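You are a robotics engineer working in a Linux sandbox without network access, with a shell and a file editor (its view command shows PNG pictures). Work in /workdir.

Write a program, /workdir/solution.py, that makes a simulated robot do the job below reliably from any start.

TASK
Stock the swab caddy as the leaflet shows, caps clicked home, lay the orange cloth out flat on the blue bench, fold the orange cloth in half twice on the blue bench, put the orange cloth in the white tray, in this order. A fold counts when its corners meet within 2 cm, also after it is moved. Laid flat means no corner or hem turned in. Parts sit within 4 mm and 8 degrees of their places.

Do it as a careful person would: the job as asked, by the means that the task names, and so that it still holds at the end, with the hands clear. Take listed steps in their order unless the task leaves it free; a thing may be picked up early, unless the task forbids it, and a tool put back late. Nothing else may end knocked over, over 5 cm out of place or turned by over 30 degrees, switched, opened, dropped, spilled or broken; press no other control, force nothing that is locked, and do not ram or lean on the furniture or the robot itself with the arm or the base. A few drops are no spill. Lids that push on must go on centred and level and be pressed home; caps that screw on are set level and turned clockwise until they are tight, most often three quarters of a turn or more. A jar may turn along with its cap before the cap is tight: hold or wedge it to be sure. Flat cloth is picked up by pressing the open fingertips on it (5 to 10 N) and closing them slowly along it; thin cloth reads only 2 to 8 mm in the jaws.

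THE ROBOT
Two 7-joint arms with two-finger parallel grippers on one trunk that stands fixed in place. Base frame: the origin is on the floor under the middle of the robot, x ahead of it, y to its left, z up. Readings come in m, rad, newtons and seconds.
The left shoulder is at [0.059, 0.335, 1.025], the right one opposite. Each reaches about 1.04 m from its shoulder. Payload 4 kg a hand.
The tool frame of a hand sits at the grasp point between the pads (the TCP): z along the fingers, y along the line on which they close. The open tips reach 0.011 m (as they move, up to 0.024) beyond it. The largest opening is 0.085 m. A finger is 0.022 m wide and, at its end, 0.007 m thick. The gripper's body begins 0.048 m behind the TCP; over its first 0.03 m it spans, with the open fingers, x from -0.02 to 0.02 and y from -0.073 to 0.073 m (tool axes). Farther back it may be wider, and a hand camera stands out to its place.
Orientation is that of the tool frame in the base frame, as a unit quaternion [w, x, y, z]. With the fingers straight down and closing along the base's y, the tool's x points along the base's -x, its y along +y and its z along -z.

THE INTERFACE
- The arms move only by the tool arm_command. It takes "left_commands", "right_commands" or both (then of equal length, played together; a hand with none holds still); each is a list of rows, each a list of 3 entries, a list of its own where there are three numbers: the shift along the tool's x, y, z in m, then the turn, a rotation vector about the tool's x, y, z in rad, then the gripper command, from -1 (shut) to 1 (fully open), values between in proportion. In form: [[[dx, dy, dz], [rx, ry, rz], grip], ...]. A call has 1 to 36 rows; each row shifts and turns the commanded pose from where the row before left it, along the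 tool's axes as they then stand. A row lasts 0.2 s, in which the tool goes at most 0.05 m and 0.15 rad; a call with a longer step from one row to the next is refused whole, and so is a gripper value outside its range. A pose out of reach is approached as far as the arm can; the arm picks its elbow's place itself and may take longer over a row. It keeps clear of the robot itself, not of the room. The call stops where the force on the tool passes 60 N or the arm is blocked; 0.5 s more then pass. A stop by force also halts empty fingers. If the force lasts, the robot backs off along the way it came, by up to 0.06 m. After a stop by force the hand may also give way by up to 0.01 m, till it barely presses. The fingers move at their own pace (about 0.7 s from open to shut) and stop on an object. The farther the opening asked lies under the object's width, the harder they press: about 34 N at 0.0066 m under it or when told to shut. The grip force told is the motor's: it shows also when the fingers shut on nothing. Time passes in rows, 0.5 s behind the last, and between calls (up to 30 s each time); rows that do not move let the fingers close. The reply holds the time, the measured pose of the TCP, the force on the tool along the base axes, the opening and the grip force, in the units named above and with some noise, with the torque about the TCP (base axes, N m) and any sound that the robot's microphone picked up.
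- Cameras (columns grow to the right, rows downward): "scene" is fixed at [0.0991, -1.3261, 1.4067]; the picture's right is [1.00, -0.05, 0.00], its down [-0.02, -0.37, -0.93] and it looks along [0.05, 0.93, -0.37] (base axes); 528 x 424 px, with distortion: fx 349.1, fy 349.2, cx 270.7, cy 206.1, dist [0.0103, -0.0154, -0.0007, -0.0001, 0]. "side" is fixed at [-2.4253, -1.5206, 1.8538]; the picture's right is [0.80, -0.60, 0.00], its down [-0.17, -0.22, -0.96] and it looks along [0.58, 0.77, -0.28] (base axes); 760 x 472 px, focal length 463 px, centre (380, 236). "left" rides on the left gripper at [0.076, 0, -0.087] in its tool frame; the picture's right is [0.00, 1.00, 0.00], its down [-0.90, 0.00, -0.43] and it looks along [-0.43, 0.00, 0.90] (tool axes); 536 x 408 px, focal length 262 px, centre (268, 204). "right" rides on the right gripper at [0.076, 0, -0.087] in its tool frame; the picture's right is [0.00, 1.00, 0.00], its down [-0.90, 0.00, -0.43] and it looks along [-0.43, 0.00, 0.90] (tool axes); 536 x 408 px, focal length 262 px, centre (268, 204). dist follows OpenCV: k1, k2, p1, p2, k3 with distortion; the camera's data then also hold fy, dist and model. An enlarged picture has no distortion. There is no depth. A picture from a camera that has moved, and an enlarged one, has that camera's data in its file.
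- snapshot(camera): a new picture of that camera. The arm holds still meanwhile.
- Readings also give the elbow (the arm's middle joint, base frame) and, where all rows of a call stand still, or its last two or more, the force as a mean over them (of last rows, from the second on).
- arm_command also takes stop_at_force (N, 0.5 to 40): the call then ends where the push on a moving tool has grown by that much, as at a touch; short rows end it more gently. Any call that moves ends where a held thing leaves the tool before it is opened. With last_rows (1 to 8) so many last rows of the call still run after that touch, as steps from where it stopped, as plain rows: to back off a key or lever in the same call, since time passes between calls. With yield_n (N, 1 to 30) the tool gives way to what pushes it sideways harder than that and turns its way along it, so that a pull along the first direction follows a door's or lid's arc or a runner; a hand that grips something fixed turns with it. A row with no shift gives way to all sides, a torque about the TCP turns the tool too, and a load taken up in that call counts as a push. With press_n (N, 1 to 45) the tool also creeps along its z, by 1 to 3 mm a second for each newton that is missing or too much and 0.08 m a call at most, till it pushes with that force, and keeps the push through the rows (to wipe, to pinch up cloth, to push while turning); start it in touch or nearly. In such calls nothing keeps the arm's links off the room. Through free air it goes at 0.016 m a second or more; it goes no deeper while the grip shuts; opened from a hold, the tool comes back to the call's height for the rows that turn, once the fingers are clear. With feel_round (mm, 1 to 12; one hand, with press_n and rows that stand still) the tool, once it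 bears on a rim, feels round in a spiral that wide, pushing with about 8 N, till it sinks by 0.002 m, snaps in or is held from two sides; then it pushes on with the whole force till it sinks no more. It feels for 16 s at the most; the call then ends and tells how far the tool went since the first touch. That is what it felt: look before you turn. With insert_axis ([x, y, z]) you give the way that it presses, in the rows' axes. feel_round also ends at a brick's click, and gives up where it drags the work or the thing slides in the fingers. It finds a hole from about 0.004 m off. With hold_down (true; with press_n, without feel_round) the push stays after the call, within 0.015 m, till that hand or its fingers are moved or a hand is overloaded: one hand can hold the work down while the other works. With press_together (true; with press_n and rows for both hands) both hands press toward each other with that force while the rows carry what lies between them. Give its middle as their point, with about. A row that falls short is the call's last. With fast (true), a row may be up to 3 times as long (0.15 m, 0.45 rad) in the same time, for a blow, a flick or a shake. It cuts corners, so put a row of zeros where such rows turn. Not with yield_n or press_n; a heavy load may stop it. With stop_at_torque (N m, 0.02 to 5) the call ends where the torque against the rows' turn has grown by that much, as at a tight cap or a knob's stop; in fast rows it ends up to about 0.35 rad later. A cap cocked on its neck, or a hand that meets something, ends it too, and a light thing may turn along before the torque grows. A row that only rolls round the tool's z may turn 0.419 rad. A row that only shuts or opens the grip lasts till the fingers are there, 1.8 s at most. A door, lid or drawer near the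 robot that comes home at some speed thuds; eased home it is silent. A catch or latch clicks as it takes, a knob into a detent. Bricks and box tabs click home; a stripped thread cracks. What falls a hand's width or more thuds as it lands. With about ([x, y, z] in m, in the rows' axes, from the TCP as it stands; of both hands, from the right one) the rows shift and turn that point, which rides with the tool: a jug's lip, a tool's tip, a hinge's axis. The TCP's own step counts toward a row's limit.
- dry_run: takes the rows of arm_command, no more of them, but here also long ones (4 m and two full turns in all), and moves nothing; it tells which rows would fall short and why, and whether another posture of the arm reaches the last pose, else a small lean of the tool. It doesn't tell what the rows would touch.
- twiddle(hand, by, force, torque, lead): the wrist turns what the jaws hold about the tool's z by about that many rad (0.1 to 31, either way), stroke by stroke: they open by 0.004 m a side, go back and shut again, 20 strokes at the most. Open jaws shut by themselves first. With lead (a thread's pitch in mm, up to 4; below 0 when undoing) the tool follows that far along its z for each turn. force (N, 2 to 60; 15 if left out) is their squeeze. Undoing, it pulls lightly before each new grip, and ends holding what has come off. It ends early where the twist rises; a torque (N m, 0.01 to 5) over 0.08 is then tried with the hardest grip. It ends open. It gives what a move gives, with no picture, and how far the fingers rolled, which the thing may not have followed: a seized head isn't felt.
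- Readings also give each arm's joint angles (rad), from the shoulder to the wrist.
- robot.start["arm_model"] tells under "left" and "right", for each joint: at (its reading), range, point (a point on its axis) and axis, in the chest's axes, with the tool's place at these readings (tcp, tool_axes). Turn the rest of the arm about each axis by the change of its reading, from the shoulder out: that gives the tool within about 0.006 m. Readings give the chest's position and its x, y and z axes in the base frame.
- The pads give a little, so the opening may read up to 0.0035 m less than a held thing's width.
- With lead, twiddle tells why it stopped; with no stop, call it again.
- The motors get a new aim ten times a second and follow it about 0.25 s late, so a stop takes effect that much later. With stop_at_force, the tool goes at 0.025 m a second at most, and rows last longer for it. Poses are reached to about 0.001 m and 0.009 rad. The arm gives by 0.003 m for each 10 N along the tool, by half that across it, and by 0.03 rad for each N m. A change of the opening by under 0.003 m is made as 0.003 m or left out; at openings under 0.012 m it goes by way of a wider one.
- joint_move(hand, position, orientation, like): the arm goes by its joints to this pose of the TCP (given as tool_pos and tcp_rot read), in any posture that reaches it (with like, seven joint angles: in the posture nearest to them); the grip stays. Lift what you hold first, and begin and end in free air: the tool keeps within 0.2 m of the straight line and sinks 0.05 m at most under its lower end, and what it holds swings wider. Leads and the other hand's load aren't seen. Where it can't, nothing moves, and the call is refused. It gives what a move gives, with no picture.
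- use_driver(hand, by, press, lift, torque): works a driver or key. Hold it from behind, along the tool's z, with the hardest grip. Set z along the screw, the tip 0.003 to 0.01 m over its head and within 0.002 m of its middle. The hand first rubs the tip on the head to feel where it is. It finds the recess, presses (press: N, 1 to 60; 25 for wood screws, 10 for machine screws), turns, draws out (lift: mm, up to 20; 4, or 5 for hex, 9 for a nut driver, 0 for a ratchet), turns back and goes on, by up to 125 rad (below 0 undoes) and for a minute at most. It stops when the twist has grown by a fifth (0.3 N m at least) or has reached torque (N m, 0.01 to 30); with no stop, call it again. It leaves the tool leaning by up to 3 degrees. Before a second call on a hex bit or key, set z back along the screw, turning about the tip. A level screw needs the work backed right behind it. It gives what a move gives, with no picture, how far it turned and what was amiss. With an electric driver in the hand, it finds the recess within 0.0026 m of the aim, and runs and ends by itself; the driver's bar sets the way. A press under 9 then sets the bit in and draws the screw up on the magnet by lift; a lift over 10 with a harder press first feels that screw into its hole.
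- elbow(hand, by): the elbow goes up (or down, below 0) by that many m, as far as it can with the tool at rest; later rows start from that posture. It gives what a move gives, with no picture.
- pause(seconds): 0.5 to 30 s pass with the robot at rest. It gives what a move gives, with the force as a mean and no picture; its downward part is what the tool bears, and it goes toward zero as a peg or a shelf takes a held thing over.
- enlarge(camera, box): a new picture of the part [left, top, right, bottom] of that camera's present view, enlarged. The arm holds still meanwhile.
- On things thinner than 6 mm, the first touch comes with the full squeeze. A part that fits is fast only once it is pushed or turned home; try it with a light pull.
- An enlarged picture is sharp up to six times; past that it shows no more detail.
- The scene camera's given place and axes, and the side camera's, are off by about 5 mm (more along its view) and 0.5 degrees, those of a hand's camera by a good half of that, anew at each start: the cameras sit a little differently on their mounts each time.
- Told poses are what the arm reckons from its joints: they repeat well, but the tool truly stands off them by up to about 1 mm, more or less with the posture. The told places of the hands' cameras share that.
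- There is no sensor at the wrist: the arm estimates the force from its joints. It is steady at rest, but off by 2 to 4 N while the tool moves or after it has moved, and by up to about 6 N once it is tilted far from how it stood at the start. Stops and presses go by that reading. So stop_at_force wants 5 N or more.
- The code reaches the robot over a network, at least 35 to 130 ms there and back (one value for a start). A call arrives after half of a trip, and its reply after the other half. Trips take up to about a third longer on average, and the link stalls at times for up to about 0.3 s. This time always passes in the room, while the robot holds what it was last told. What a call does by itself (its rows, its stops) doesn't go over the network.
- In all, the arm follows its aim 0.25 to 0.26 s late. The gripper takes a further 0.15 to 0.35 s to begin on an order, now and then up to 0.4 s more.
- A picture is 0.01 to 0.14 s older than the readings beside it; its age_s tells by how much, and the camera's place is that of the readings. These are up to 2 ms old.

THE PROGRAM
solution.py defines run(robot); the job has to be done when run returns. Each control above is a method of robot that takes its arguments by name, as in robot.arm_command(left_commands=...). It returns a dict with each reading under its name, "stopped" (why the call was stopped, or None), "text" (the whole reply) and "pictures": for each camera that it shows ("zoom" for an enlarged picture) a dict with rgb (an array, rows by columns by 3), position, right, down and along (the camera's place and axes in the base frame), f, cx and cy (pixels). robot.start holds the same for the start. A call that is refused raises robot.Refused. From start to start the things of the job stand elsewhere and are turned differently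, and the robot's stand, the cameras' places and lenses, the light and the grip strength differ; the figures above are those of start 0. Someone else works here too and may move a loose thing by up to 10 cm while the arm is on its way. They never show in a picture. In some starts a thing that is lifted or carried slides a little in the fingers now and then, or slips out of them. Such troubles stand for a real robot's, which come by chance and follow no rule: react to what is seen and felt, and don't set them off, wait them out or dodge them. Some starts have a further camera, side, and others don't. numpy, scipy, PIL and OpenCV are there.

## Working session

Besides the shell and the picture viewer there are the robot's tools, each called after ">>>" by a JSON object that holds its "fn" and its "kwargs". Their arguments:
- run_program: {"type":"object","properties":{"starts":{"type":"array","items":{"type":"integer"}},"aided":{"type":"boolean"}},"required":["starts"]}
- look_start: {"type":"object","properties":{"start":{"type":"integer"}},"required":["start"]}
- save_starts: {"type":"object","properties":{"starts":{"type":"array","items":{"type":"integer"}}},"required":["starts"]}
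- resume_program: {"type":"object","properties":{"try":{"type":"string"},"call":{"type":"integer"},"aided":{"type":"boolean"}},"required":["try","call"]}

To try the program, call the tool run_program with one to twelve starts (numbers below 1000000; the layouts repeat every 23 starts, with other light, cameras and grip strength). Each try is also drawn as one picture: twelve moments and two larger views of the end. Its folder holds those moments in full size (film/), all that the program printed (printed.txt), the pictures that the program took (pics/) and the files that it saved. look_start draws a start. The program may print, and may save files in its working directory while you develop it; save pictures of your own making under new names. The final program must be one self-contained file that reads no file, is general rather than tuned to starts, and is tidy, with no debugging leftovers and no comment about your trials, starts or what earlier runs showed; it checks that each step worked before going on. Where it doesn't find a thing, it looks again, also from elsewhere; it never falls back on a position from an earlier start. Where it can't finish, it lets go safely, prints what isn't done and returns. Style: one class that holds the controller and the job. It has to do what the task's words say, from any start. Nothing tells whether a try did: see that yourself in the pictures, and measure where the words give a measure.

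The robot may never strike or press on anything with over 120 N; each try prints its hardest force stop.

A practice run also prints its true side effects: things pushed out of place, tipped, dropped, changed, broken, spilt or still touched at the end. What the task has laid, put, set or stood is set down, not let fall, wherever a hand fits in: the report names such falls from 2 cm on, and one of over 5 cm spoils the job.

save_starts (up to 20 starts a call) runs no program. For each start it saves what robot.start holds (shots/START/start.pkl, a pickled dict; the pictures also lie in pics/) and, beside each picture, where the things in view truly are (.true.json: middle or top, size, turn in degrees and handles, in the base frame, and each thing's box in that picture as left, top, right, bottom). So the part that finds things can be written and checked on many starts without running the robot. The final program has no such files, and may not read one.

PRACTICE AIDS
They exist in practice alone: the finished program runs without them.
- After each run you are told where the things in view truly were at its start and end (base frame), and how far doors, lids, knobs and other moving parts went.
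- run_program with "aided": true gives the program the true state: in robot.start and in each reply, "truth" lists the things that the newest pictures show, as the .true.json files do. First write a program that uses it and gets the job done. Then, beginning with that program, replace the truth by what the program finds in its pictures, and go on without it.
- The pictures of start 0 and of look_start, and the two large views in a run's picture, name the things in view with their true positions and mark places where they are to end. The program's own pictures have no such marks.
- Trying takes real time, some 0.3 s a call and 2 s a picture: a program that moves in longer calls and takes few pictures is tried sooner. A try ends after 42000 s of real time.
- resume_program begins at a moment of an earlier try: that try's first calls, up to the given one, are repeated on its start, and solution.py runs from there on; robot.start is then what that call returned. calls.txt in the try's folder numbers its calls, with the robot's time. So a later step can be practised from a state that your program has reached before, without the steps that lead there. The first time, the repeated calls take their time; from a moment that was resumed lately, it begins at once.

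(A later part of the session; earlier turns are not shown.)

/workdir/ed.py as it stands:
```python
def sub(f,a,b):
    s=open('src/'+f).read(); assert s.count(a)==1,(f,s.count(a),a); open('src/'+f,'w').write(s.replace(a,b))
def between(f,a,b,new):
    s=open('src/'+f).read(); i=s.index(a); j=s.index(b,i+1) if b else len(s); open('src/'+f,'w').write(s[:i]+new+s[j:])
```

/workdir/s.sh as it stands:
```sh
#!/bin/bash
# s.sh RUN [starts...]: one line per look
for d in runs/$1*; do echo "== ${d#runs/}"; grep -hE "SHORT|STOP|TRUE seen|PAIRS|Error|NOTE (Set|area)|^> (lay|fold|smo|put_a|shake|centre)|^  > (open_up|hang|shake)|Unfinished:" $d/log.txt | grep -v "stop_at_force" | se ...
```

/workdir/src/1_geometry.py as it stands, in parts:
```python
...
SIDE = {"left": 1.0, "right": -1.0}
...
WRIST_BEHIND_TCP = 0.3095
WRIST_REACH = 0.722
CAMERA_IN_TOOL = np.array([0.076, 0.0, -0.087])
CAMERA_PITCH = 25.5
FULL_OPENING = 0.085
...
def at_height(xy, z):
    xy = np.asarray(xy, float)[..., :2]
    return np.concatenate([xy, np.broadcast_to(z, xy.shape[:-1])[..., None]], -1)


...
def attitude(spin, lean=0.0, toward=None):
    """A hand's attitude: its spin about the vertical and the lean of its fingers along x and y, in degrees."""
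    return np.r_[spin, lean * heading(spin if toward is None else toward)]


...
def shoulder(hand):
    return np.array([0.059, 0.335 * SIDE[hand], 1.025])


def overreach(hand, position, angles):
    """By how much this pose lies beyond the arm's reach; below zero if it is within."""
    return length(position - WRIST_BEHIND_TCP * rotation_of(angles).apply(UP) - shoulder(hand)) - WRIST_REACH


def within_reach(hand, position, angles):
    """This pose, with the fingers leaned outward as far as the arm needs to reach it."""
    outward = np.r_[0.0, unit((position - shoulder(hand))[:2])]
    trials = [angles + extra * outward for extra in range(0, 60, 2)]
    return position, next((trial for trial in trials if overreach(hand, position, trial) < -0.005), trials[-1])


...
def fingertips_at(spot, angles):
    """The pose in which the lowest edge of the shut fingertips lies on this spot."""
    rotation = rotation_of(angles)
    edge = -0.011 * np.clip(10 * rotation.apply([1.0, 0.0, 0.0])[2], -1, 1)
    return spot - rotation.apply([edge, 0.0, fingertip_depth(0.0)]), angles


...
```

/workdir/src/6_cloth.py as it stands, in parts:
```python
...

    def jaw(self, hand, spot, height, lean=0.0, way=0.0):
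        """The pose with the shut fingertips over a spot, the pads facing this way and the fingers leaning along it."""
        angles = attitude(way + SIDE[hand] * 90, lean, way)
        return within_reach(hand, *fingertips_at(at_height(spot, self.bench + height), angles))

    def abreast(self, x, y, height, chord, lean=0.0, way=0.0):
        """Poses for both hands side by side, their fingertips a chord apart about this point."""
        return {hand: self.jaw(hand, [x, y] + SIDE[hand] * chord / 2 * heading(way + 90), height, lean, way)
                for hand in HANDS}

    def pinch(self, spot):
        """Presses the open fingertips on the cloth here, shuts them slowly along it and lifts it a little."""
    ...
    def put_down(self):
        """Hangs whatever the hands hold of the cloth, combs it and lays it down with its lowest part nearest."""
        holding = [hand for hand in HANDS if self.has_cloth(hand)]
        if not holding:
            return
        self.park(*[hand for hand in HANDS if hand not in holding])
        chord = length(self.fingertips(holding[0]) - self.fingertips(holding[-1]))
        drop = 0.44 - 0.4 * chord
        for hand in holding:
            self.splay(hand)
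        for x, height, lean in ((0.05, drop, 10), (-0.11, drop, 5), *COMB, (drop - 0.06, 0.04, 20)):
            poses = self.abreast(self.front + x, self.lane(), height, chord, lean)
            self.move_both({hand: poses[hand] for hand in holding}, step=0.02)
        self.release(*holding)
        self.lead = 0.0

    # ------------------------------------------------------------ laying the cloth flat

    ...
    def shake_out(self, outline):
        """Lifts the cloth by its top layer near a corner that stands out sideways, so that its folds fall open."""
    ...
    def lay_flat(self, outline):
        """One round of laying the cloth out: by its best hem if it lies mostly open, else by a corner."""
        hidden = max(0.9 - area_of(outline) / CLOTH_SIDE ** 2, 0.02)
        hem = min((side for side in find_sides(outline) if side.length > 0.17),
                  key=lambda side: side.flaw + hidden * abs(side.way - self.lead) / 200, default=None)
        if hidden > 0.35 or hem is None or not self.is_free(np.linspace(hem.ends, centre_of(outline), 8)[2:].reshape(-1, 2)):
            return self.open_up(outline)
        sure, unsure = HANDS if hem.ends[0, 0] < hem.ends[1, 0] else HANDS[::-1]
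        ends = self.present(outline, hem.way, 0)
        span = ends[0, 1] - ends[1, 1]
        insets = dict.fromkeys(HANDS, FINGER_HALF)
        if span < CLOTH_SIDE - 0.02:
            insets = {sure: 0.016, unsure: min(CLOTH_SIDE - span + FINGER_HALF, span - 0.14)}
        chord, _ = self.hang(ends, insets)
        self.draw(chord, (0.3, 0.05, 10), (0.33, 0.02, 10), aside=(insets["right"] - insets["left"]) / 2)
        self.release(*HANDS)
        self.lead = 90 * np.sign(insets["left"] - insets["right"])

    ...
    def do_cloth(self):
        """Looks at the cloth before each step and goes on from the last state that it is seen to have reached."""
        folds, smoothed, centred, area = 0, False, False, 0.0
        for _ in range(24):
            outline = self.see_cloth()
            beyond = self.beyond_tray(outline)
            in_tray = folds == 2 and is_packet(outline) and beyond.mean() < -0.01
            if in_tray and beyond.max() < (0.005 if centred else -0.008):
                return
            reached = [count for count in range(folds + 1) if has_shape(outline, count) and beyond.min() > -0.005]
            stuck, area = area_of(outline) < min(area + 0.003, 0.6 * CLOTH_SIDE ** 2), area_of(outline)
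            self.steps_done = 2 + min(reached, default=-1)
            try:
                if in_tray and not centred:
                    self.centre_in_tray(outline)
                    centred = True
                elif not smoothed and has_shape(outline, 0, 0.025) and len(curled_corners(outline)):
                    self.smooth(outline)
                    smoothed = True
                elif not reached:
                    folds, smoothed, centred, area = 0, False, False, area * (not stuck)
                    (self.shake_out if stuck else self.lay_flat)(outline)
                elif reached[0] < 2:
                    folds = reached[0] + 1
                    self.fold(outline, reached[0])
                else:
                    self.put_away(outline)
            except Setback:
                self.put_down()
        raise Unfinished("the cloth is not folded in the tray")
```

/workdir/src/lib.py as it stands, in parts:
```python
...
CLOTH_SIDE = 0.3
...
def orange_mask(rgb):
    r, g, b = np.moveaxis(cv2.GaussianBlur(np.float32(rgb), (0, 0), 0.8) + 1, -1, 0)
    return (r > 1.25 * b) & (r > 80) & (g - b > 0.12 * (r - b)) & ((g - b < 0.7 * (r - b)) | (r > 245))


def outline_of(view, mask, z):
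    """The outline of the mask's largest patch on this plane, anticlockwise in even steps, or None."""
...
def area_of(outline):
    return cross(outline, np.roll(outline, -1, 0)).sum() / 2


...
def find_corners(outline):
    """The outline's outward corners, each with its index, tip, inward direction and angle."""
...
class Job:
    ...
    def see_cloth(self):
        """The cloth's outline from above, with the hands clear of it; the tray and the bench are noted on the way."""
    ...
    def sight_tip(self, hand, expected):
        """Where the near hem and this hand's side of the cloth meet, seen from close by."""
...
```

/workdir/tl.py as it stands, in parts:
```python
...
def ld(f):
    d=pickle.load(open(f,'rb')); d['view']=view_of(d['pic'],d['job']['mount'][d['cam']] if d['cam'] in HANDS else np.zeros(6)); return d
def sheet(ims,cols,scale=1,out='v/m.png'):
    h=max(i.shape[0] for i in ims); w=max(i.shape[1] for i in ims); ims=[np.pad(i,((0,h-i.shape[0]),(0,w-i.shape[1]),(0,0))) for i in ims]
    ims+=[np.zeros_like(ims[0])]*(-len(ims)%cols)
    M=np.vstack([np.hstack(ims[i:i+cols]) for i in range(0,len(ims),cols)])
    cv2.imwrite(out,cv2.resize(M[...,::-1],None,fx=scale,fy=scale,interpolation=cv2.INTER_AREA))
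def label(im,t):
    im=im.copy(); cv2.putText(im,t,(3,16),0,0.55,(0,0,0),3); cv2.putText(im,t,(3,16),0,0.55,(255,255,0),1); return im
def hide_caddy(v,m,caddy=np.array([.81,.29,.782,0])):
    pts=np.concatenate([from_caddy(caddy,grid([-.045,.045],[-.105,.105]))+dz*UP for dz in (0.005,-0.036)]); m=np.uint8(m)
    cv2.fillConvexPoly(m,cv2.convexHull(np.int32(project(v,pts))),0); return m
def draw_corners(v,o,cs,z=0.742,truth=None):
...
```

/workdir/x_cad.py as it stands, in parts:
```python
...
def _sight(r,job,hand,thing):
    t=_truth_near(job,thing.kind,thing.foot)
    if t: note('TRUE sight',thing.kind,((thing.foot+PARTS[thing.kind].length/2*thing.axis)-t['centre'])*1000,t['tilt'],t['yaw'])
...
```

```bash
cd /workdir; python3 fs.py 071 | cut -c1-150 | grep -v '^ '; for s in 6 12; do ./s.sh 071_start$s | cut -c1-100 | sed -E 's/ top [0-9]+ / /; s/ +/ /g; s/\| //g' | tail -n +12; done
```

```text
071_start12  0 depth 14.4 held x,z [629  98] [630  96] sight [-2 -3] [0 0] low moved [-1 -1] [-4 -1] top-low [-7 -5  1] [ 3 -4  1]
071_start15  0 depth 17.4 held x,z [631 103] [633 101] sight [1 2] [ 3 -3] low moved [-7  0] [-1  0] top-low [0 1 3] [-1  3  1]
071_start15  1 depth 17.9 held x,z [634 100] [633 103] sight [ 1 -1] low moved [0 0] [0 0] top-low [-1  3  2] [-3  6  6]
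runs/071_start2 odd [[ 618.   20.    1.]
071_start2   1 depth 14.5 held x,z [632  96] [630  98] sight [1 0] low moved [-1  0] [-1  1] top-low [ 2 -3  5] [ 1 -2  1]
071_start3   0 depth 11.9 held x,z [628 102] [631  94] sight [ 1 -5] [3 1] low moved [-3  0] [-1  0] top-low [-4 -1  3] [ 2 -1  1]
runs/071_start3 odd [[ 494. -151.    0.]
071_start3   1 depth 14.8 held x,z [628  99] [629  99] sight [2 1] low moved [0 0] [0 0] top-low [ 0 -1  1] [ 4 -3  5]
071_start4   0 depth 16.1 held x,z [628 104] [631  98] sight [-2  1] [3 0] low moved [-8 -1] [-1 -1] top-low [-1 -1  3] [ 3 -1  1]
071_start4   1 depth 18.5 held x,z [628 104] [629 100] sight [2 2] low moved [-1  0] [0 0] top-low [ 2 -4  5] [ 2 -2  2]
071_start4   0 depth 13.4 held x,z [630 100] [632  97] sight [-3  2] [2 0] low moved [-3  0] [-1  0] top-low [-5 -5  0] [ 2 -1  5]
071_start4   1 depth 13.2 held x,z [630  99] [633  96] sight [3 2] low moved [ 1 -3] [ 1 -3] top-low [-3  6  4] [2 3 2]
071_start5   0 depth 15.5 held x,z [627 101] [629  98] sight [-3  0] [2 0] low moved [-4  0] [-2  0] top-low [-6 -4  3] [ 2 -3  1]
071_start5   1 depth 13.7 held x,z [629  98] [631  96] sight [2 0] low moved [0 0] [0 0] top-low [-3 -3  1] [ 2 -5  6]
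071_start6   0 depth 13.4 held x,z [629  98] [630  99] sight [0 2] [ 3 -2] low moved [-6  0] [-2  0] top-low [2 2 1] [-2  4  1]
071_start6   1 depth 16.9 held x,z [627 100] [630  95] sight [0 2] low moved [0 0] [0 0] top-low [1 4 4] [-4  9  3]
071_start7   0 depth 15.2 held x,z [631 102] [631 102] sight [-3  1] [3 1] low moved [-9  1] [0 0] top-low [2 1 8] [-3  2  1]
071_start7   1 depth 19.4 held x,z [631 102] [631 100] sight [2 1] low moved [ 1 -2] [ 2 -2] top-low [-1  9 10] [-2  8  3]
0.28 PAIRS 8/8 1/2 11/12 3/4 10/10 4/6 [153 149 147 146] gaps [6 5 4 3] put_away S
0.19 [154 91 133 160] gaps [28 7 20 16] shake_out 
0.49 [146 245 130 306] gaps [9 1 1 5] open_up 
0.42 [229 150 262 144] gaps [17 9 9 23] Setback the corner does not jut over the edge
0.42 [230 151 262 142] gaps [16 10 9 22] shake_out 
0.36 [156 252 82 274] gaps [25 4 19 1] open_up 
0.36 [158 278 84 278] gaps [24 4 36 1] 
0.59 [206 428 199 163] gaps [ 1 10 44 18] open_up 
0.59 [148 309 331 278] gaps [ 5 2 47 5] 
0.56 [195 435 222 137] gaps [ 3 24 46 0] shake_out 
0.52 [314 14 403 278] gaps [ 5 27 16 70] open_up 
0.52 [117 302 279 316] gaps [26 1 36 5] 
0.51 [222 405 214 94] gaps [11 19 34 0] shake_out 
0.29 [103 152 130 225] gaps [15 13 22 7] open_up Setback the cloth has moved
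0.29 [104 152 133 224] gaps [16 13 25 6] shake_out 
0.35 [241 141 178 145] gaps [35 20 17 24] open_up 
0.35 [160 227 194 183] gaps [31 38 5 49] 
0.73 [317 138 334 336] gaps [ 2 32 13 55] 
0.77 [320 273 189 317] gaps [ 4 31 9 27] hang #659 SHORT right (row 1: joint 4 at its
0.8 [318 311 162 298] gaps [ 3 31 8 10] 
0.74 [317 244 217 285] gaps [ 3 33 15 25] hang #705 SHORT right (row 1: joint 4 at it
0.8 [316 289 182 304] gaps [ 4 28 15 16] 
0.72 [317 235 216 283] gaps [ 3 32 13 27] hang #751 SHORT right (row 1: joint 4 at it
0.8 [312 272 197 311] gaps [ 4 26 16 21] 
0.73 [314 246 199 287] gaps [ 6 26 15 21] hang #797 SHORT right (row 1: joint 4 at it
0.8 [313 271 197 309] gaps [ 3 27 16 20] 
0.71 [315 234 212 280] gaps [ 3 30 13 25] hang #843 SHORT right (row 1: joint 4 at it
0.8 [313 265 201 310] gaps [ 4 27 14 22] 
0.7 [314 231 206 283] gaps [ 4 27 12 23] hang #889 SHORT right (row 1: joint 4 at its
0.8 [316 268 201 306] gaps [ 3 30 14 22] 
0.71 [315 240 205 282] gaps [ 4 31 11 25] hang #935 SHORT right (row 1: joint 4 at it
0.68 [298 148 315 275] gaps [ 3 9 5 38] hang #274 SHORT right (row 1: joint 4 at its 
0.67 [302 151 306 271] gaps [ 3 14 5 38] 
0.68 [302 147 315 272] gaps [ 1 11 6 40] hang #320 SHORT right (row 1: joint 4 at its
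0.67 [305 150 306 271] gaps [ 3 14 6 37] 
0.68 [301 145 315 272] gaps [ 3 8 5 38] hang #366 SHORT right (row 1: joint 4 at its 
0.68 [305 150 308 271] gaps [ 2 14 5 38] 
0.68 [303 146 316 271] gaps [ 2 10 5 39] hang #412 SHORT right (row 1: joint 4 at its
0.67 [304 146 308 269] gaps [ 3 11 6 36] 
0.68 [302 144 316 272] gaps [ 2 9 5 38] hang #458 SHORT right (row 1: joint 4 at its 
0.68 [301 146 310 272] gaps [ 4 10 5 38] 
0.68 [302 146 317 272] gaps [ 1 10 5 39] hang #504 SHORT right (row 1: joint 4 at its
0.68 [303 146 312 271] gaps [ 3 11 6 38] 
0.68 [299 143 318 273] gaps [ 2 7 4 39] hang #550 SHORT right (row 1: joint 4 at its 
0.67 [305 151 305 270] gaps [ 3 15 5 37] 
0.68 [304 146 314 270] gaps [ 3 11 5 38] hang #596 SHORT right (row 1: joint 4 at its
0.67 [308 149 307 268] gaps [ 3 14 6 36] 
0.68 [304 146 316 271] gaps [ 1 11 5 38] hang #642 SHORT right (row 1: joint 4 at its
0.68 [302 145 314 272] gaps [ 3 10 6 38] 
0.68 [303 148 312 272] gaps [ 1 11 7 39] hang #688 SHORT right (row 1: joint 4 at its
0.68 [303 143 317 271] gaps [ 3 10 4 38] 
0.68 [303 146 313 270] gaps [ 1 9 6 38] hang #734 SHORT right (row 1: joint 4 at its 
0.68 [303 145 313 271] gaps [ 3 11 5 37] 
0.68 [301 143 316 272] gaps [ 2 8 4 37] hang #780 SHORT right (row 1: joint 4 at its 
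0.68 [303 148 307 273] gaps [ 3 11 5 38] 
0.67 [301 145 315 271] gaps [ 1 9 4 39] hang #826 SHORT right (row 1: joint 4 at its 
0.67 [300 142 314 272] gaps [ 4 8 5 37] 
0.69 [304 143 315 271] gaps [ 3 9 5 38] hang #872 SHORT right (row 1: joint 4 at its 
0.68 [304 148 307 270] gaps [ 3 12 6 37] 
0.68 [301 145 316 271] gaps [ 1 8 4 38] hang #918 SHORT right (row 1: joint 4 at its 
0.68 [305 148 309 270] gaps [ 3 13 6 36] 
0.68 [303 143 316 274] gaps [ 2 8 5 39] hang #964 SHORT right (row 1: joint 4 at its 
0.67 [303 146 311 272] gaps [ 4 10 5 38] 
0.68 [304 145 315 273] gaps [ 3 9 5 38] hang #1010 SHORT right (row 1: joint 4 at its
0.68 [302 144 313 271] gaps [ 3 10 6 38] 
0.68 [302 145 315 272] gaps [ 1 9 6 39] hang #1056 SHORT right (row 1: joint 4 at its
0.67 [307 149 306 271] gaps [ 4 14 5 36] 
0.69 [303 143 317 272] gaps [ 2 8 5 38] hang #1102 SHORT right (row 1: joint 4 at its
```

```bash
cd /workdir && for r in 071_start0; do echo == $r; grep -E "NOTE|TRUE|^ {0,2}[<>] (stock_part|make_room|move_aside|draw_clear|take|insert|is_home|carry)|^    [<>] (make_room|take|insert|is_home|sight)|^ +> (move_aside|draw_clear)|Unfin|HEARD|STOP" runs/$r/log.txt | grep -v -e stop_at_force -e brush | sed -E 's/ +/ /g; s/\{kind=([a-z]+) foot=(\[[^]]*\]).*lying=(True|False).*/\1 \2 \3/' | cut -c1-110 | tail -n +20 | awk '/> stock_part/{printf "\n";next} {printf "%s |",$0}'; echo; done
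```

```text
== 071_start0
 > insert left swab [0.5988 0.2554 0.7476] False | #106 t154.2 l [0.6466, 0.268, 0.9203] F[-0.6, 1.5, 0.1] op 0.0237 HEARD thud | NOTE dropped swab | < insert False | > is_home left swab left tube | < is_home False | < stock_part False |
 TRUE lying test swab (0.62, 0.276, 0.757) -104 90 | NOTE found swab [0.6221 0.2752 0.7566] 166 0.8286 | > make_room left swab [0.6589 0.2669 0.7566] True | > draw_clear left swab [0.6589 0.2669 0.7566] True | < make_room None | < stock_part False |
 TRUE lying test swab (0.623, 0.267, 0.757) -118 90 | NOTE found swab [0.6253 0.2661 0.7566] 152 0.8042 | > make_room left swab [0.6586 0.2491 0.7566] True | > draw_clear left swab [0.6586 0.2491 0.7566] True | < make_room None | < stock_part False |
 TRUE lying test swab (0.648, 0.296, 0.757) -96 90 | NOTE found swab [0.6479 0.2958 0.7566] 173 0.7989 | > make_room left swab [0.6871 0.2916 0.7566] True | > draw_clear left swab [0.6871 0.2916 0.7566] True | < make_room None | < stock_part False |
 TRUE lying test swab (0.648, 0.295, 0.757) -96 90 | NOTE found swab [0.6483 0.2948 0.7566] 174 0.8241 | > make_room left swab [0.6873 0.2914 0.7566] True | > draw_clear left swab [0.6873 0.2914 0.7566] True | < make_room None | < stock_part False |
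 TRUE lying test swab (0.648, 0.295, 0.757) -97 90 | NOTE found swab [0.6484 0.2937 0.7566] 172 0.8214 | > make_room left swab [0.6872 0.2898 0.7566] True | > draw_clear left swab [0.6872 0.2898 0.7566] True | < make_room None | < stock_part False |
 TRUE lying test swab (0.648, 0.294, 0.757) -98 90 | NOTE found swab [0.6488 0.2937 0.7566] 171 0.8019 | > make_room left swab [0.6873 0.2881 0.7566] True | > move_aside left swab [0.6873 0.2881 0.7566] True | < make_room None | < stock_part False |
 TRUE lying test swab (0.648, 0.294, 0.757) -98 90 | NOTE found swab [0.649 0.2938 0.7566] 171 0.8083 | > make_room left swab [0.6876 0.2887 0.7566] True | > move_aside left swab [0.6876 0.2887 0.7566] True | < make_room None | < stock_part False |
 TRUE lying test swab (0.648, 0.294, 0.757) -98 90 | NOTE found swab [0.6482 0.2939 0.7566] 171 0.8069 | > make_room left swab [0.6869 0.2887 0.7566] True | > move_aside left swab [0.6869 0.2887 0.7566] True | < make_room None | < stock_part False |
 TRUE lying test swab (0.648, 0.294, 0.757) -98 90 | NOTE found swab [0.6484 0.2937 0.7566] 171 0.8177 | > make_room left swab [0.687 0.2881 0.7566] True | > move_aside left swab [0.687 0.2881 0.7566] True | < make_room None | < stock_part False | raise Unfinished(f"the {kind} is not home in the caddy") |<run_path>.Unfinished: the swab is not home in the caddy |
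```

```bash
cd /workdir && python3 - <<'EOF'
import sys; sys.argv=['x']
from tl import *
ims=[]
for r,a,b in (('071_start12',170,330),('071_start6',590,760)):
    fs=[f for f in sorted(glob.glob(f'runs/{r}/*see_cloth.pkl')) if a<=int(f.split('/')[-1][:4])<=b]
    for f in fs[:8]:
        d=ld(f); v=d['view']; o=outline_of(v,hide_caddy(v,orange_mask(v.rgb)),0.742)
        ims.append(label(draw_corners(v,o,find_corners(o),truth=d['truth'])[:270,90:450],f.split('_start')[1][:-14]))
    ims+=[0*ims[0]]*(-len(ims)%4)
sheet(ims,4,0.9)
EOF
grep -E "^> lay_flat|^  > (present|hang)|sight_tip \[|grip_edge \{|SHORT" runs/071_start12/log.txt | sed -E 's/ +/ /g' | sed -n '22,36p' | cut -c1-250
```

```text
 > present <(479, 2)> -40.24 0
 > hang [[ 0.493 0.1024] [ 0.493 -0.1901]] {left:0.011 right:0.011}
 < sight_tip [0.4848 0.101 ]
 < sight_tip [ 0.4962 -0.1892]
 > grip_edge {left:0.09143 right:-0.1791}
 #274 t513.5 l [0.4631, 0.0919, 0.7862] F[1.2, 0.1, -2.0] op 0.0500 r [0.4626, -0.1789, 0.8141] F[1.6, -0.2, -1.8] op 0.0500 SHORT right (row 1: joint 4 at its end (1 is at the shoulder); short by 0.029 m and 0.087 rad)
 #275 t514.5 l [0.4623, 0.0915, 0.7693] F[-0.5, -1.6, -2.3] op 0.0500 r [0.4637, -0.1793, 0.8123] F[-0.3, 0.1, -1.8] op 0.0500 SHORT right (row 1: joint 4 at its end (1 is at the shoulder); short by 0.028 m and 0.07 rad)
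> lay_flat <(490, 2)>
 > present <(490, 2)> 0.3288 0
 > hang [[ 0.493 0.1042] [ 0.493 -0.1903]] {left:0.011 right:0.011}
 < sight_tip [0.4887 0.103 ]
 < sight_tip [ 0.4929 -0.1897]
 > grip_edge {left:0.09324 right:-0.1793}
 #320 t593.4 l [0.4625, 0.0932, 0.7858] F[0.3, -1.2, -3.3] op 0.0497 r [0.4635, -0.1791, 0.8141] F[0.0, 0.7, -1.6] op 0.0500 SHORT right (row 1: joint 4 at its end (1 is at the shoulder); short by 0.028 m and 0.07 rad)
 #321 t595.7 l [0.4618, 0.0933, 0.7696] F[-0.2, -0.9, -2.8] op 0.0497 r [0.4641, -0.1781, 0.8046] F[0.7, 2.0, -0.4] op 0.0500 SHORT right (row 1: joint 4, 6 at its end (1 is at the shoulder); short by 0.02 m and 0.052 rad)
```

View /workdir/v/m.png

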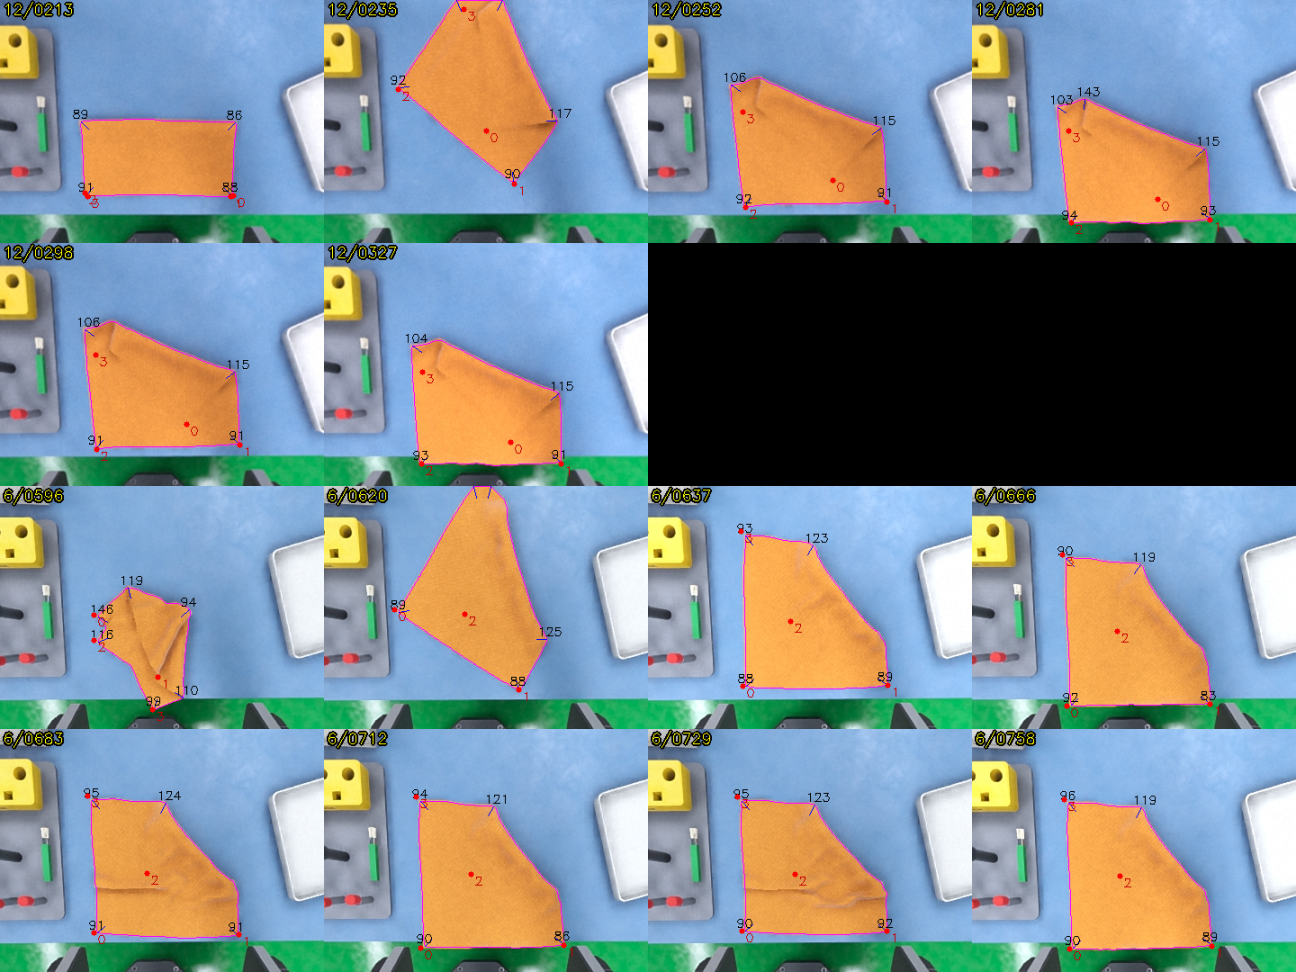

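```bash
cd /workdir && grep -B22 -A12 "#320 t" runs/071_start12/log.txt | sed -E 's/ +/ /g' | cut -c1-170; python3 - <<'EOF'
import sys; sys.argv=['x']
from tl import *
for r in ('071_start12','071_start6','071_start5','071_start15','071_start7'):
  for f in sorted(glob.glob(f'runs/{r}/*sight_tip.pkl'))[:16]:
    d=ld(f); s=d['state']
    if d['cam']=='right' and s['right_tool_pos'][0]<0.5: print(f[9:-14],s['right_tool_pos'],np.round(s['right_joint angles'],2),s['right_elbow'],np.round(s['left_joint angles'],2))
import pickle
m=pickle.load(open('shots/0/start.pkl','rb'))['arm_model']['right']; print(m if not isinstance(m,dict) else {k:(v if k!='joints' else [j['range'] for j in v]) for k,v in m.items()})
EOF
```

```text
 < present [[ 0.493 0.1042] [ 0.493 -0.1903]]
 > hang [[ 0.493 0.1042] [ 0.493 -0.1903]] {left:0.011 right:0.011}
 > take_hem [[ 0.493 0.1042] [ 0.493 -0.1903]] {left:0.011 right:0.011}
 > come_to_edge {left:0.09324 right:-0.1793}
 #310 t577.4 l [0.5484, 0.0595, 0.9602] F[0.8, -2.9, -0.5] op 0.0497 r [0.5478, -0.1452, 0.9581] F[0.7, -0.7, -0.5] op 0.0500 
 > get_ready left True
 #311 t580.7 l [0.48, 0.3003, 1.0197] F[-1.3, -3.4, -0.9] op 0.0497 
 < get_ready None
 > get_ready right True
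 #312 t583.4 r [0.4803, -0.3003, 1.019] F[0.9, 1.7, -0.1] op 0.0500 
 < get_ready None
 #313 t585.4 l [0.4767, 0.0935, 0.9227] F[0.3, -2.3, -0.6] op 0.0497 r [0.475, -0.1787, 0.9239] F[1.4, 0.6, -0.7] op 0.0500 
 #314 t588.1 l [0.4624, 0.0937, 0.8175] F[-0.8, -2.1, -1.8] op 0.0497 r [0.4623, -0.1792, 0.817] F[0.5, 1.4, 0.2] op 0.0500 
 < come_to_edge None
 > sight_tip left [0.493 0.1042]
 #316 pic 0316_sight_tip
 < sight_tip [0.4887 0.103 ]
 > sight_tip right [ 0.493 -0.1903]
 #318 pic 0318_sight_tip
 < sight_tip [ 0.4929 -0.1897]
 > grip_edge {left:0.09324 right:-0.1793}
 #319 t591.3 l [0.4628, 0.0933, 0.817] F[0.1, -3.2, -1.9] op 0.0497 
 #320 t593.4 l [0.4625, 0.0932, 0.7858] F[0.3, -1.2, -3.3] op 0.0497 r [0.4635, -0.1791, 0.8141] F[0.0, 0.7, -1.6] op 0.0500 SHORT right (row 1: joint 4 at its end (1 is 
 #321 t595.7 l [0.4618, 0.0933, 0.7696] F[-0.2, -0.9, -2.8] op 0.0497 r [0.4641, -0.1781, 0.8046] F[0.7, 2.0, -0.4] op 0.0500 SHORT right (row 1: joint 4, 6 at its end (1
 NOTE Setback a hand did not get to its place
> put_down
< put_down None
> see_cloth
 #322 t597.4 l [0.4628, 0.0934, 0.9606] F[0.3, -1.1, -2.6] op 0.0853 r [0.4638, -0.1783, 0.9594] F[0.5, 1.1, -2.0] op 0.0848 
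 > get_ready left True
 #323 t604.6 l [0.4804, 0.2999, 1.02] F[0.1, -2.4, -0.7] op 0.0853 
 < get_ready None
 > get_ready right True
 #324 t611.0 r [0.48, -0.3, 1.0196] F[0.2, 0.5, -1.0] op 0.0848 
 < get_ready None
start12/0079 [0.4627, -0.1415, 0.8178] [ 0.39  0.78 -0.56  2.45 -0.98 -1.09 -1.28] [0.3341, -0.2251, 1.327] [ 0.75  0.83 -0.48  2.03 -1.38 -1.01 -1.01]
start12/0139 [0.462, -0.1566, 0.8169] [ 0.27  0.83 -0.67  2.48 -0.96 -1.18 -1.24] [0.3582, -0.255, 1.3121] [ 0.44  0.79 -0.59  2.38 -1.07 -1.09 -1.22]
start12/0182 [0.4634, -0.1621, 0.8173] [ 0.3   0.8  -0.6   2.49 -0.93 -1.13 -1.29] [0.3471, -0.2472, 1.321] [ 0.43  0.79 -0.59  2.38 -1.07 -1.09 -1.23]
start12/0272 [0.4632, -0.1793, 0.8167] [ 0.16  0.86 -0.74  2.53 -0.91 -1.24 -1.21] [0.3739, -0.287, 1.3011] [ 0.5   0.79 -0.57  2.33 -1.13 -1.07 -1.2 ]
start12/0318 [0.4628, -0.1795, 0.8169] [ 0.19  0.84 -0.69  2.53 -0.9  -1.21 -1.25] [0.367, -0.279, 1.3079] [ 0.48  0.79 -0.58  2.34 -1.1  -1.08 -1.21]
start12/0364 [0.4631, -0.179, 0.8176] [ 0.19  0.84 -0.69  2.52 -0.91 -1.2  -1.24] [0.365, -0.277, 1.3101] [ 0.48  0.79 -0.58  2.33 -1.12 -1.08 -1.19]
start12/0410 [0.4626, -0.1798, 0.8176] [ 0.18  0.85 -0.72  2.53 -0.91 -1.23 -1.23] [0.371, -0.2822, 1.3039] [ 0.48  0.8  -0.58  2.34 -1.1  -1.08 -1.22]
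start6/0079 [0.4632, -0.1382, 0.8167] [ 0.39  0.78 -0.56  2.44 -0.99 -1.08 -1.28] [0.334, -0.224, 1.326] [ 0.74  0.83 -0.49  2.04 -1.38 -1.01 -1.02]
start6/0139 [0.4628, -0.1607, 0.8171] [ 0.25  0.83 -0.68  2.49 -0.95 -1.18 -1.24] [0.36, -0.261, 1.3118] [ 0.45  0.8  -0.58  2.37 -1.08 -1.09 -1.23]
start6/0182 [0.4632, -0.1588, 0.817] [ 0.31  0.8  -0.6   2.48 -0.94 -1.12 -1.28] [0.3459, -0.245, 1.3209] [ 0.44  0.79 -0.58  2.38 -1.08 -1.09 -1.22]
start6/0252 [0.4637, -0.0871, 0.8163] [ 0.42  0.85 -0.7   2.31 -1.14 -1.17 -1.14] [0.35, -0.2101, 1.306] [ 0.62  0.8  -0.54  2.18 -1.26 -1.03 -1.1 ]
start6/0306 [0.4635, -0.0856, 0.818] [ 0.51  0.79 -0.57  2.32 -1.13 -1.07 -1.2 ] [0.323, -0.191, 1.3219] [ 0.6   0.81 -0.56  2.2  -1.25 -1.05 -1.12]
start6/0657 [0.4636, -0.1829, 0.8182] [ 0.03  0.99 -0.96  2.53 -0.96 -1.42 -1.09] [0.409, -0.3291, 1.2601] [ 0.5   0.79 -0.57  2.32 -1.14 -1.07 -1.19]
start5/0079 [0.4629, -0.1381, 0.8168] [ 0.39  0.78 -0.56  2.44 -0.98 -1.08 -1.28] [0.3329, -0.2242, 1.3269] [ 0.7   0.81 -0.49  2.1  -1.33 -1.   -1.06]
start5/0140 [0.4628, -0.1512, 0.8173] [ 0.31  0.81 -0.63  2.47 -0.96 -1.14 -1.26] [0.3489, -0.2439, 1.3177] [ 0.41  0.79 -0.6   2.4  -1.05 -1.1  -1.23]
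start5/0183 [0.4623, -0.1349, 0.8166] [ 0.39  0.79 -0.58  2.44 -1.01 -1.09 -1.26] [0.337, -0.2241, 1.3243] [ 0.39  0.78 -0.56  2.45 -0.98 -1.09 -1.28]
start5/0254 [0.4629, -0.0634, 0.8171] [ 0.52  0.82 -0.61  2.26 -1.19 -1.1  -1.14] [0.3271, -0.183, 1.3148] [ 0.55  0.81 -0.58  2.26 -1.19 -1.08 -1.16]
start5/0307 [0.4639, -0.0871, 0.818] [ 0.5   0.79 -0.57  2.32 -1.14 -1.06 -1.18] [0.3229, -0.1928, 1.323] [ 0.62  0.8  -0.54  2.19 -1.25 -1.04 -1.12]
start15/0079 [0.4684, -0.139, 0.8171] [ 0.38  0.78 -0.55  2.43 -0.98 -1.07 -1.26] [0.3349, -0.2271, 1.3261] [ 0.73  0.83 -0.48  2.03 -1.37 -1.   -1.01]
start15/0139 [0.4688, -0.1545, 0.8169] [ 0.25  0.84 -0.68  2.46 -0.96 -1.18 -1.22] [0.3608, -0.2593, 1.31] [ 0.43  0.79 -0.58  2.36 -1.07 -1.08 -1.21]
start15/0182 [0.4688, -0.1591, 0.817] [ 0.29  0.8  -0.6   2.48 -0.92 -1.12 -1.27] [0.3489, -0.2501, 1.3201] [ 0.43  0.8  -0.59  2.37 -1.07 -1.08 -1.21]
start15/0251 [0.4694, -0.0886, 0.8175] [ 0.43  0.83 -0.66  2.31 -1.14 -1.13 -1.14] [0.3432, -0.2081, 1.3111] [ 0.61  0.81 -0.54  2.17 -1.26 -1.03 -1.09]
start15/0304 [0.4689, -0.0845, 0.8175] [ 0.5   0.8  -0.57  2.3  -1.14 -1.06 -1.18] [0.325, -0.193, 1.322] [ 0.6   0.8  -0.54  2.18 -1.25 -1.03 -1.1 ]
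start7/0079 [0.4674, -0.1404, 0.8169] [ 0.38  0.79 -0.55  2.44 -0.97 -1.09 -1.28] [0.3361, -0.2249, 1.324] [ 0.74  0.82 -0.48  2.03 -1.38 -1.   -1.01]
start7/0140 [0.4668, -0.1536, 0.8165] [ 0.25  0.84 -0.69  2.47 -0.96 -1.18 -1.22] [0.3608, -0.259, 1.3101] [ 0.43  0.79 -0.59  2.37 -1.07 -1.08 -1.21]
start7/0183 [0.4664, -0.1252, 0.8167] [ 0.38  0.8  -0.6   2.4  -1.03 -1.1  -1.23] [0.3389, -0.224, 1.3209] [ 0.36  0.79 -0.56  2.46 -0.95 -1.1  -1.28]
start7/0253 [0.4666, -0.0542, 0.8167] [ 0.51  0.84 -0.64  2.23 -1.2  -1.12 -1.12] [0.3342, -0.1829, 1.3081] [ 0.55  0.8  -0.55  2.26 -1.17 -1.05 -1.16]
start7/0306 [0.4665, -0.0836, 0.8171] [ 0.5   0.79 -0.57  2.3  -1.13 -1.06 -1.18] [0.3239, -0.192, 1.322] [ 0.6   0.8  -0.55  2.19 -1.24 -1.03 -1.11]
{'at': [-0.35675, 0.33004, -1.02713, 1.48615, 0.28222, 1.48301, 2.46999], 'range': [[-3.05433, 3.05433], [-2.19911, 2.19911], [-3.05433, 3.05433], [0.03491, 2.53073], [-3.05433, 3.05433], [-2.04204, 2.04204], [-3.05433, 3.05433]], 'point': [[0.06, -0.33, -0.1284], [0.0581, -0.335, 0.0], [0.1198, -0.3648, 0.199], [0.18, -0.3837, 0.3998], [0.3389, -0.2498, 0.3834], [0.4215, -0.184, 0.3742], [0.4215, -0.1838, 0.2068]], 'axis': [[0.0, 0.0, 1.0], [0.3492, 0.9371, 0.0], [-0.3037, 0.1132, -0.946], [-0.5781, 0.7674, 0.2774], [-0.7803, -0.6193, 0.0871], [-0.6216, 0.7833, -0.0001], [-0.0005, -0.0003, 1.0]], 'slides': [False, False, False, False, False, False, False], 'tcp': [0.4215, -0.1838, 0.0647], 'tool_axes': [[-1.0, 0.0008, -0.0005], [0.0008, 1.0, 0.0003], [0.0005, 0.0003, -1.0]]}
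```

```bash
cd /workdir && python3 - <<'EOF'
from ed import *
sub('1_geometry.py','WRIST_REACH = 0.722\n','WRIST_REACH = 0.722\nWRIST_NEAREST = 0.253\n')
between('6_cloth.py','    def jaw(self','    def abreast(','''    def jaw(self, hand, spot, height, lean=0.0, way=0.0):
        """The pose with the shut fingertips over a spot, the pads facing this way and the fingers leaning along it.

        The fingers turn outward as far as is needed to keep the wrist off the shoulder."""
        for way in way + SIDE[hand] * np.arange(30):
            pose = fingertips_at(at_height(spot, self.bench + height), attitude(way + SIDE[hand] * 90, lean, way))
            if overreach(hand, *pose) > WRIST_NEAREST - WRIST_REACH:
                break
        return within_reach(hand, *pose)

''')
sub('6_cloth.py','''        hidden = max(0.9 - area_of(outline) / CLOTH_SIDE ** 2, 0.02)
''','''        spread = area_of(outline) / CLOTH_SIDE ** 2
        patience = 1 if spread < 0.6 else 3
        if len(self.spreads) >= patience and spread < self.spreads[-patience] + 0.033:
            self.spreads = []
            return self.shake_out(outline)
        self.spreads.append(spread)
        hidden = max(0.9 - spread, 0.02)
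''')
sub('6_cloth.py','folds, smoothed, centred, area = 0, False, False, 0.0','folds, smoothed, centred = 0, False, False')
sub('6_cloth.py','''            stuck, area = area_of(outline) < min(area + 0.003, 0.6 * CLOTH_SIDE ** 2), area_of(outline)
''','')
sub('6_cloth.py','''                    folds, smoothed, centred, area = 0, False, False, area * (not stuck)
                    (self.shake_out if stuck else self.lay_flat)(outline)
''','''                    folds, smoothed, centred = 0, False, False
                    self.lay_flat(outline)
''')
sub('6_cloth.py','folds = reached[0] + 1','folds, self.spreads = reached[0] + 1, [1.0]')
sub('6_cloth.py','range(24)','range(30)')
sub('4_robot.py','        self.lead = 0.0\n','        self.lead = 0.0\n        self.spreads = []\n')
EOF
grep -n -A9 "> draw_clear" runs/071_start0/log.txt | grep -E "#|draw_c" | sed -E 's/ +/ /g; s/\{kind.*//' | cut -c1-120 | sed -n '15,32p'; grep -A16 "> move_aside" runs/071_start0/log.txt | grep -E "#|take|sight|find" | sed -E 's/ +/ /g; s/\{kind=[a-z]+//' | cut -c1-150 | head -14; ls runs/071_start0/*.pkl | tail -22 | xargs -n1 basename | tr '\n' ' '
```

```text
371- #158 t225.0 l [0.6192, 0.301, 0.8303] F[-0.1, 0.4, 0.2] op 0.0000 
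372- #159 t227.8 l [0.6196, 0.2996, 0.789] F[-1.4, 0.2, 2.4] op 0.0000 stop_at_force=6 STOP stopped in row 10 (left hand
373- #160 t229.6 l [0.6502, 0.2958, 0.787] F[-1.4, 0.9, -0.4] op 0.0000 press_n=5 
374- #161 t231.2 l [0.6494, 0.2959, 0.8025] F[-0.2, 0.9, -0.7] op 0.0000 
375- #162 t233.2 l [0.6498, 0.2961, 0.9176] F[-0.5, 1.8, 1.1] op 0.0000 
376- < draw_clear None
421: > draw_clear left 
422- #175 t251.0 l [0.619, 0.2977, 0.8301] F[-0.2, 0.9, 0.3] op 0.0000 
423- #176 t253.8 l [0.6194, 0.2967, 0.7892] F[-1.8, 0.4, 3.3] op 0.0000 stop_at_force=6 STOP stopped in row 10 (left han
424- #177 t255.7 l [0.6491, 0.2942, 0.7871] F[-3.0, 0.2, -0.4] op 0.0000 press_n=5 
425- #178 t257.1 l [0.6498, 0.2941, 0.8023] F[-1.9, 0.3, -0.7] op 0.0000 
426- #179 t259.2 l [0.65, 0.2941, 0.9179] F[-1.1, 1.2, 1.0] op 0.0000 
427- < draw_clear None
472: > draw_clear left 
473- #192 t275.6 l [0.6199, 0.299, 0.8305] F[-0.7, 0.9, 0.3] op 0.0000 
474- #193 t278.3 l [0.6197, 0.2981, 0.7893] F[-1.7, 0.1, 3.4] op 0.0000 stop_at_force=6 STOP stopped in row 10 (left han
475- #194 t280.2 l [0.6495, 0.2946, 0.7864] F[-2.1, 1.1, 0.3] op 0.0000 press_n=5 
476- #195 t282.4 l [0.6494, 0.2946, 0.8006] F[-0.6, 0.3, -0.1] op 0.0000 
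 #209 t300.4 l [0.5884, 0.2875, 1.1098] F[0.0, 1.5, 0.7] op 0.0852 
 #211 pic 0211_move_aside
 > take left  foot=[0.6873 0.2881 0.7566] axis=[-0.9884 0.1517 0. ] lying=True score=0.8019} [-188.726 -9.8843 1.5171]
 #212 t307.9 l [0.6247, 0.2977, 0.8999] F[0.6, 1.5, 1.0] op 0.0296 
 #213 t308.8 l [0.6226, 0.2982, 0.8993] F[0.6, 1.0, 0.6] op 0.0296 
 #214 t314.0 l [0.6236, 0.2981, 0.806] F[-0.8, 0.2, 2.0] op 0.0296 stop_at_force=6 
 > sight left  foot=[0.6873 0.2881 0.7566] axis=[-0.9884 0.1517 0. ] lying=True score=0.8019}
 #216 pic 0216_sight
 = find_part (swab, True)  foot=[0.6866 0.2892 0.7566] axis=[-0.9917 0.1284 0. ] lying=True score=0.9981}
 < sight True
 #217 t316.1 l [0.6225, 0.2973, 0.8059] F[-0.7, 0.2, 1.6] op 0.0296 
 #218 t318.0 l [0.6225, 0.2973, 0.7892] F[-1.0, 0.4, 1.8] op 0.0296 stop_at_force=6 STOP stopped in row 6 (left hand): the force on the tool changed b
 < take False
 #219 t318.9 l [0.6225, 0.2975, 0.7893] F[-0.6, 0.5, 1.3] op 0.0296 
0205_survey.pkl 0208_sight.pkl 0211_move_aside.pkl 0216_sight.pkl 0223_survey.pkl 0226_survey.pkl 0229_survey.pkl 0232_sight.pkl 0235_move_aside.pkl 0240_sight.pkl 0247_survey.pkl 0250_survey.pkl 0253_survey.pkl 0256_sight.pkl 0259_move_aside.pkl 0264_sight.pkl 0271_survey.pkl 0274_survey.pkl 0277_survey.pkl 0280_sight.pkl 0283_move_aside.pkl 0288_sight.pkl 
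```

```bash
cd /workdir && python3 - <<'EOF'
import sys; sys.argv=['x']
from tl import *
fs=sorted(glob.glob('runs/071_start0/*_sight.pkl')); fs=[f for f in fs if 120<int(f.split('/')[-1][:4])<220]
sheet([label(ld(f)['view'].rgb,f[9:]) for f in fs[-6:]],3,0.8)
EOF
```

```text
(no output)
```

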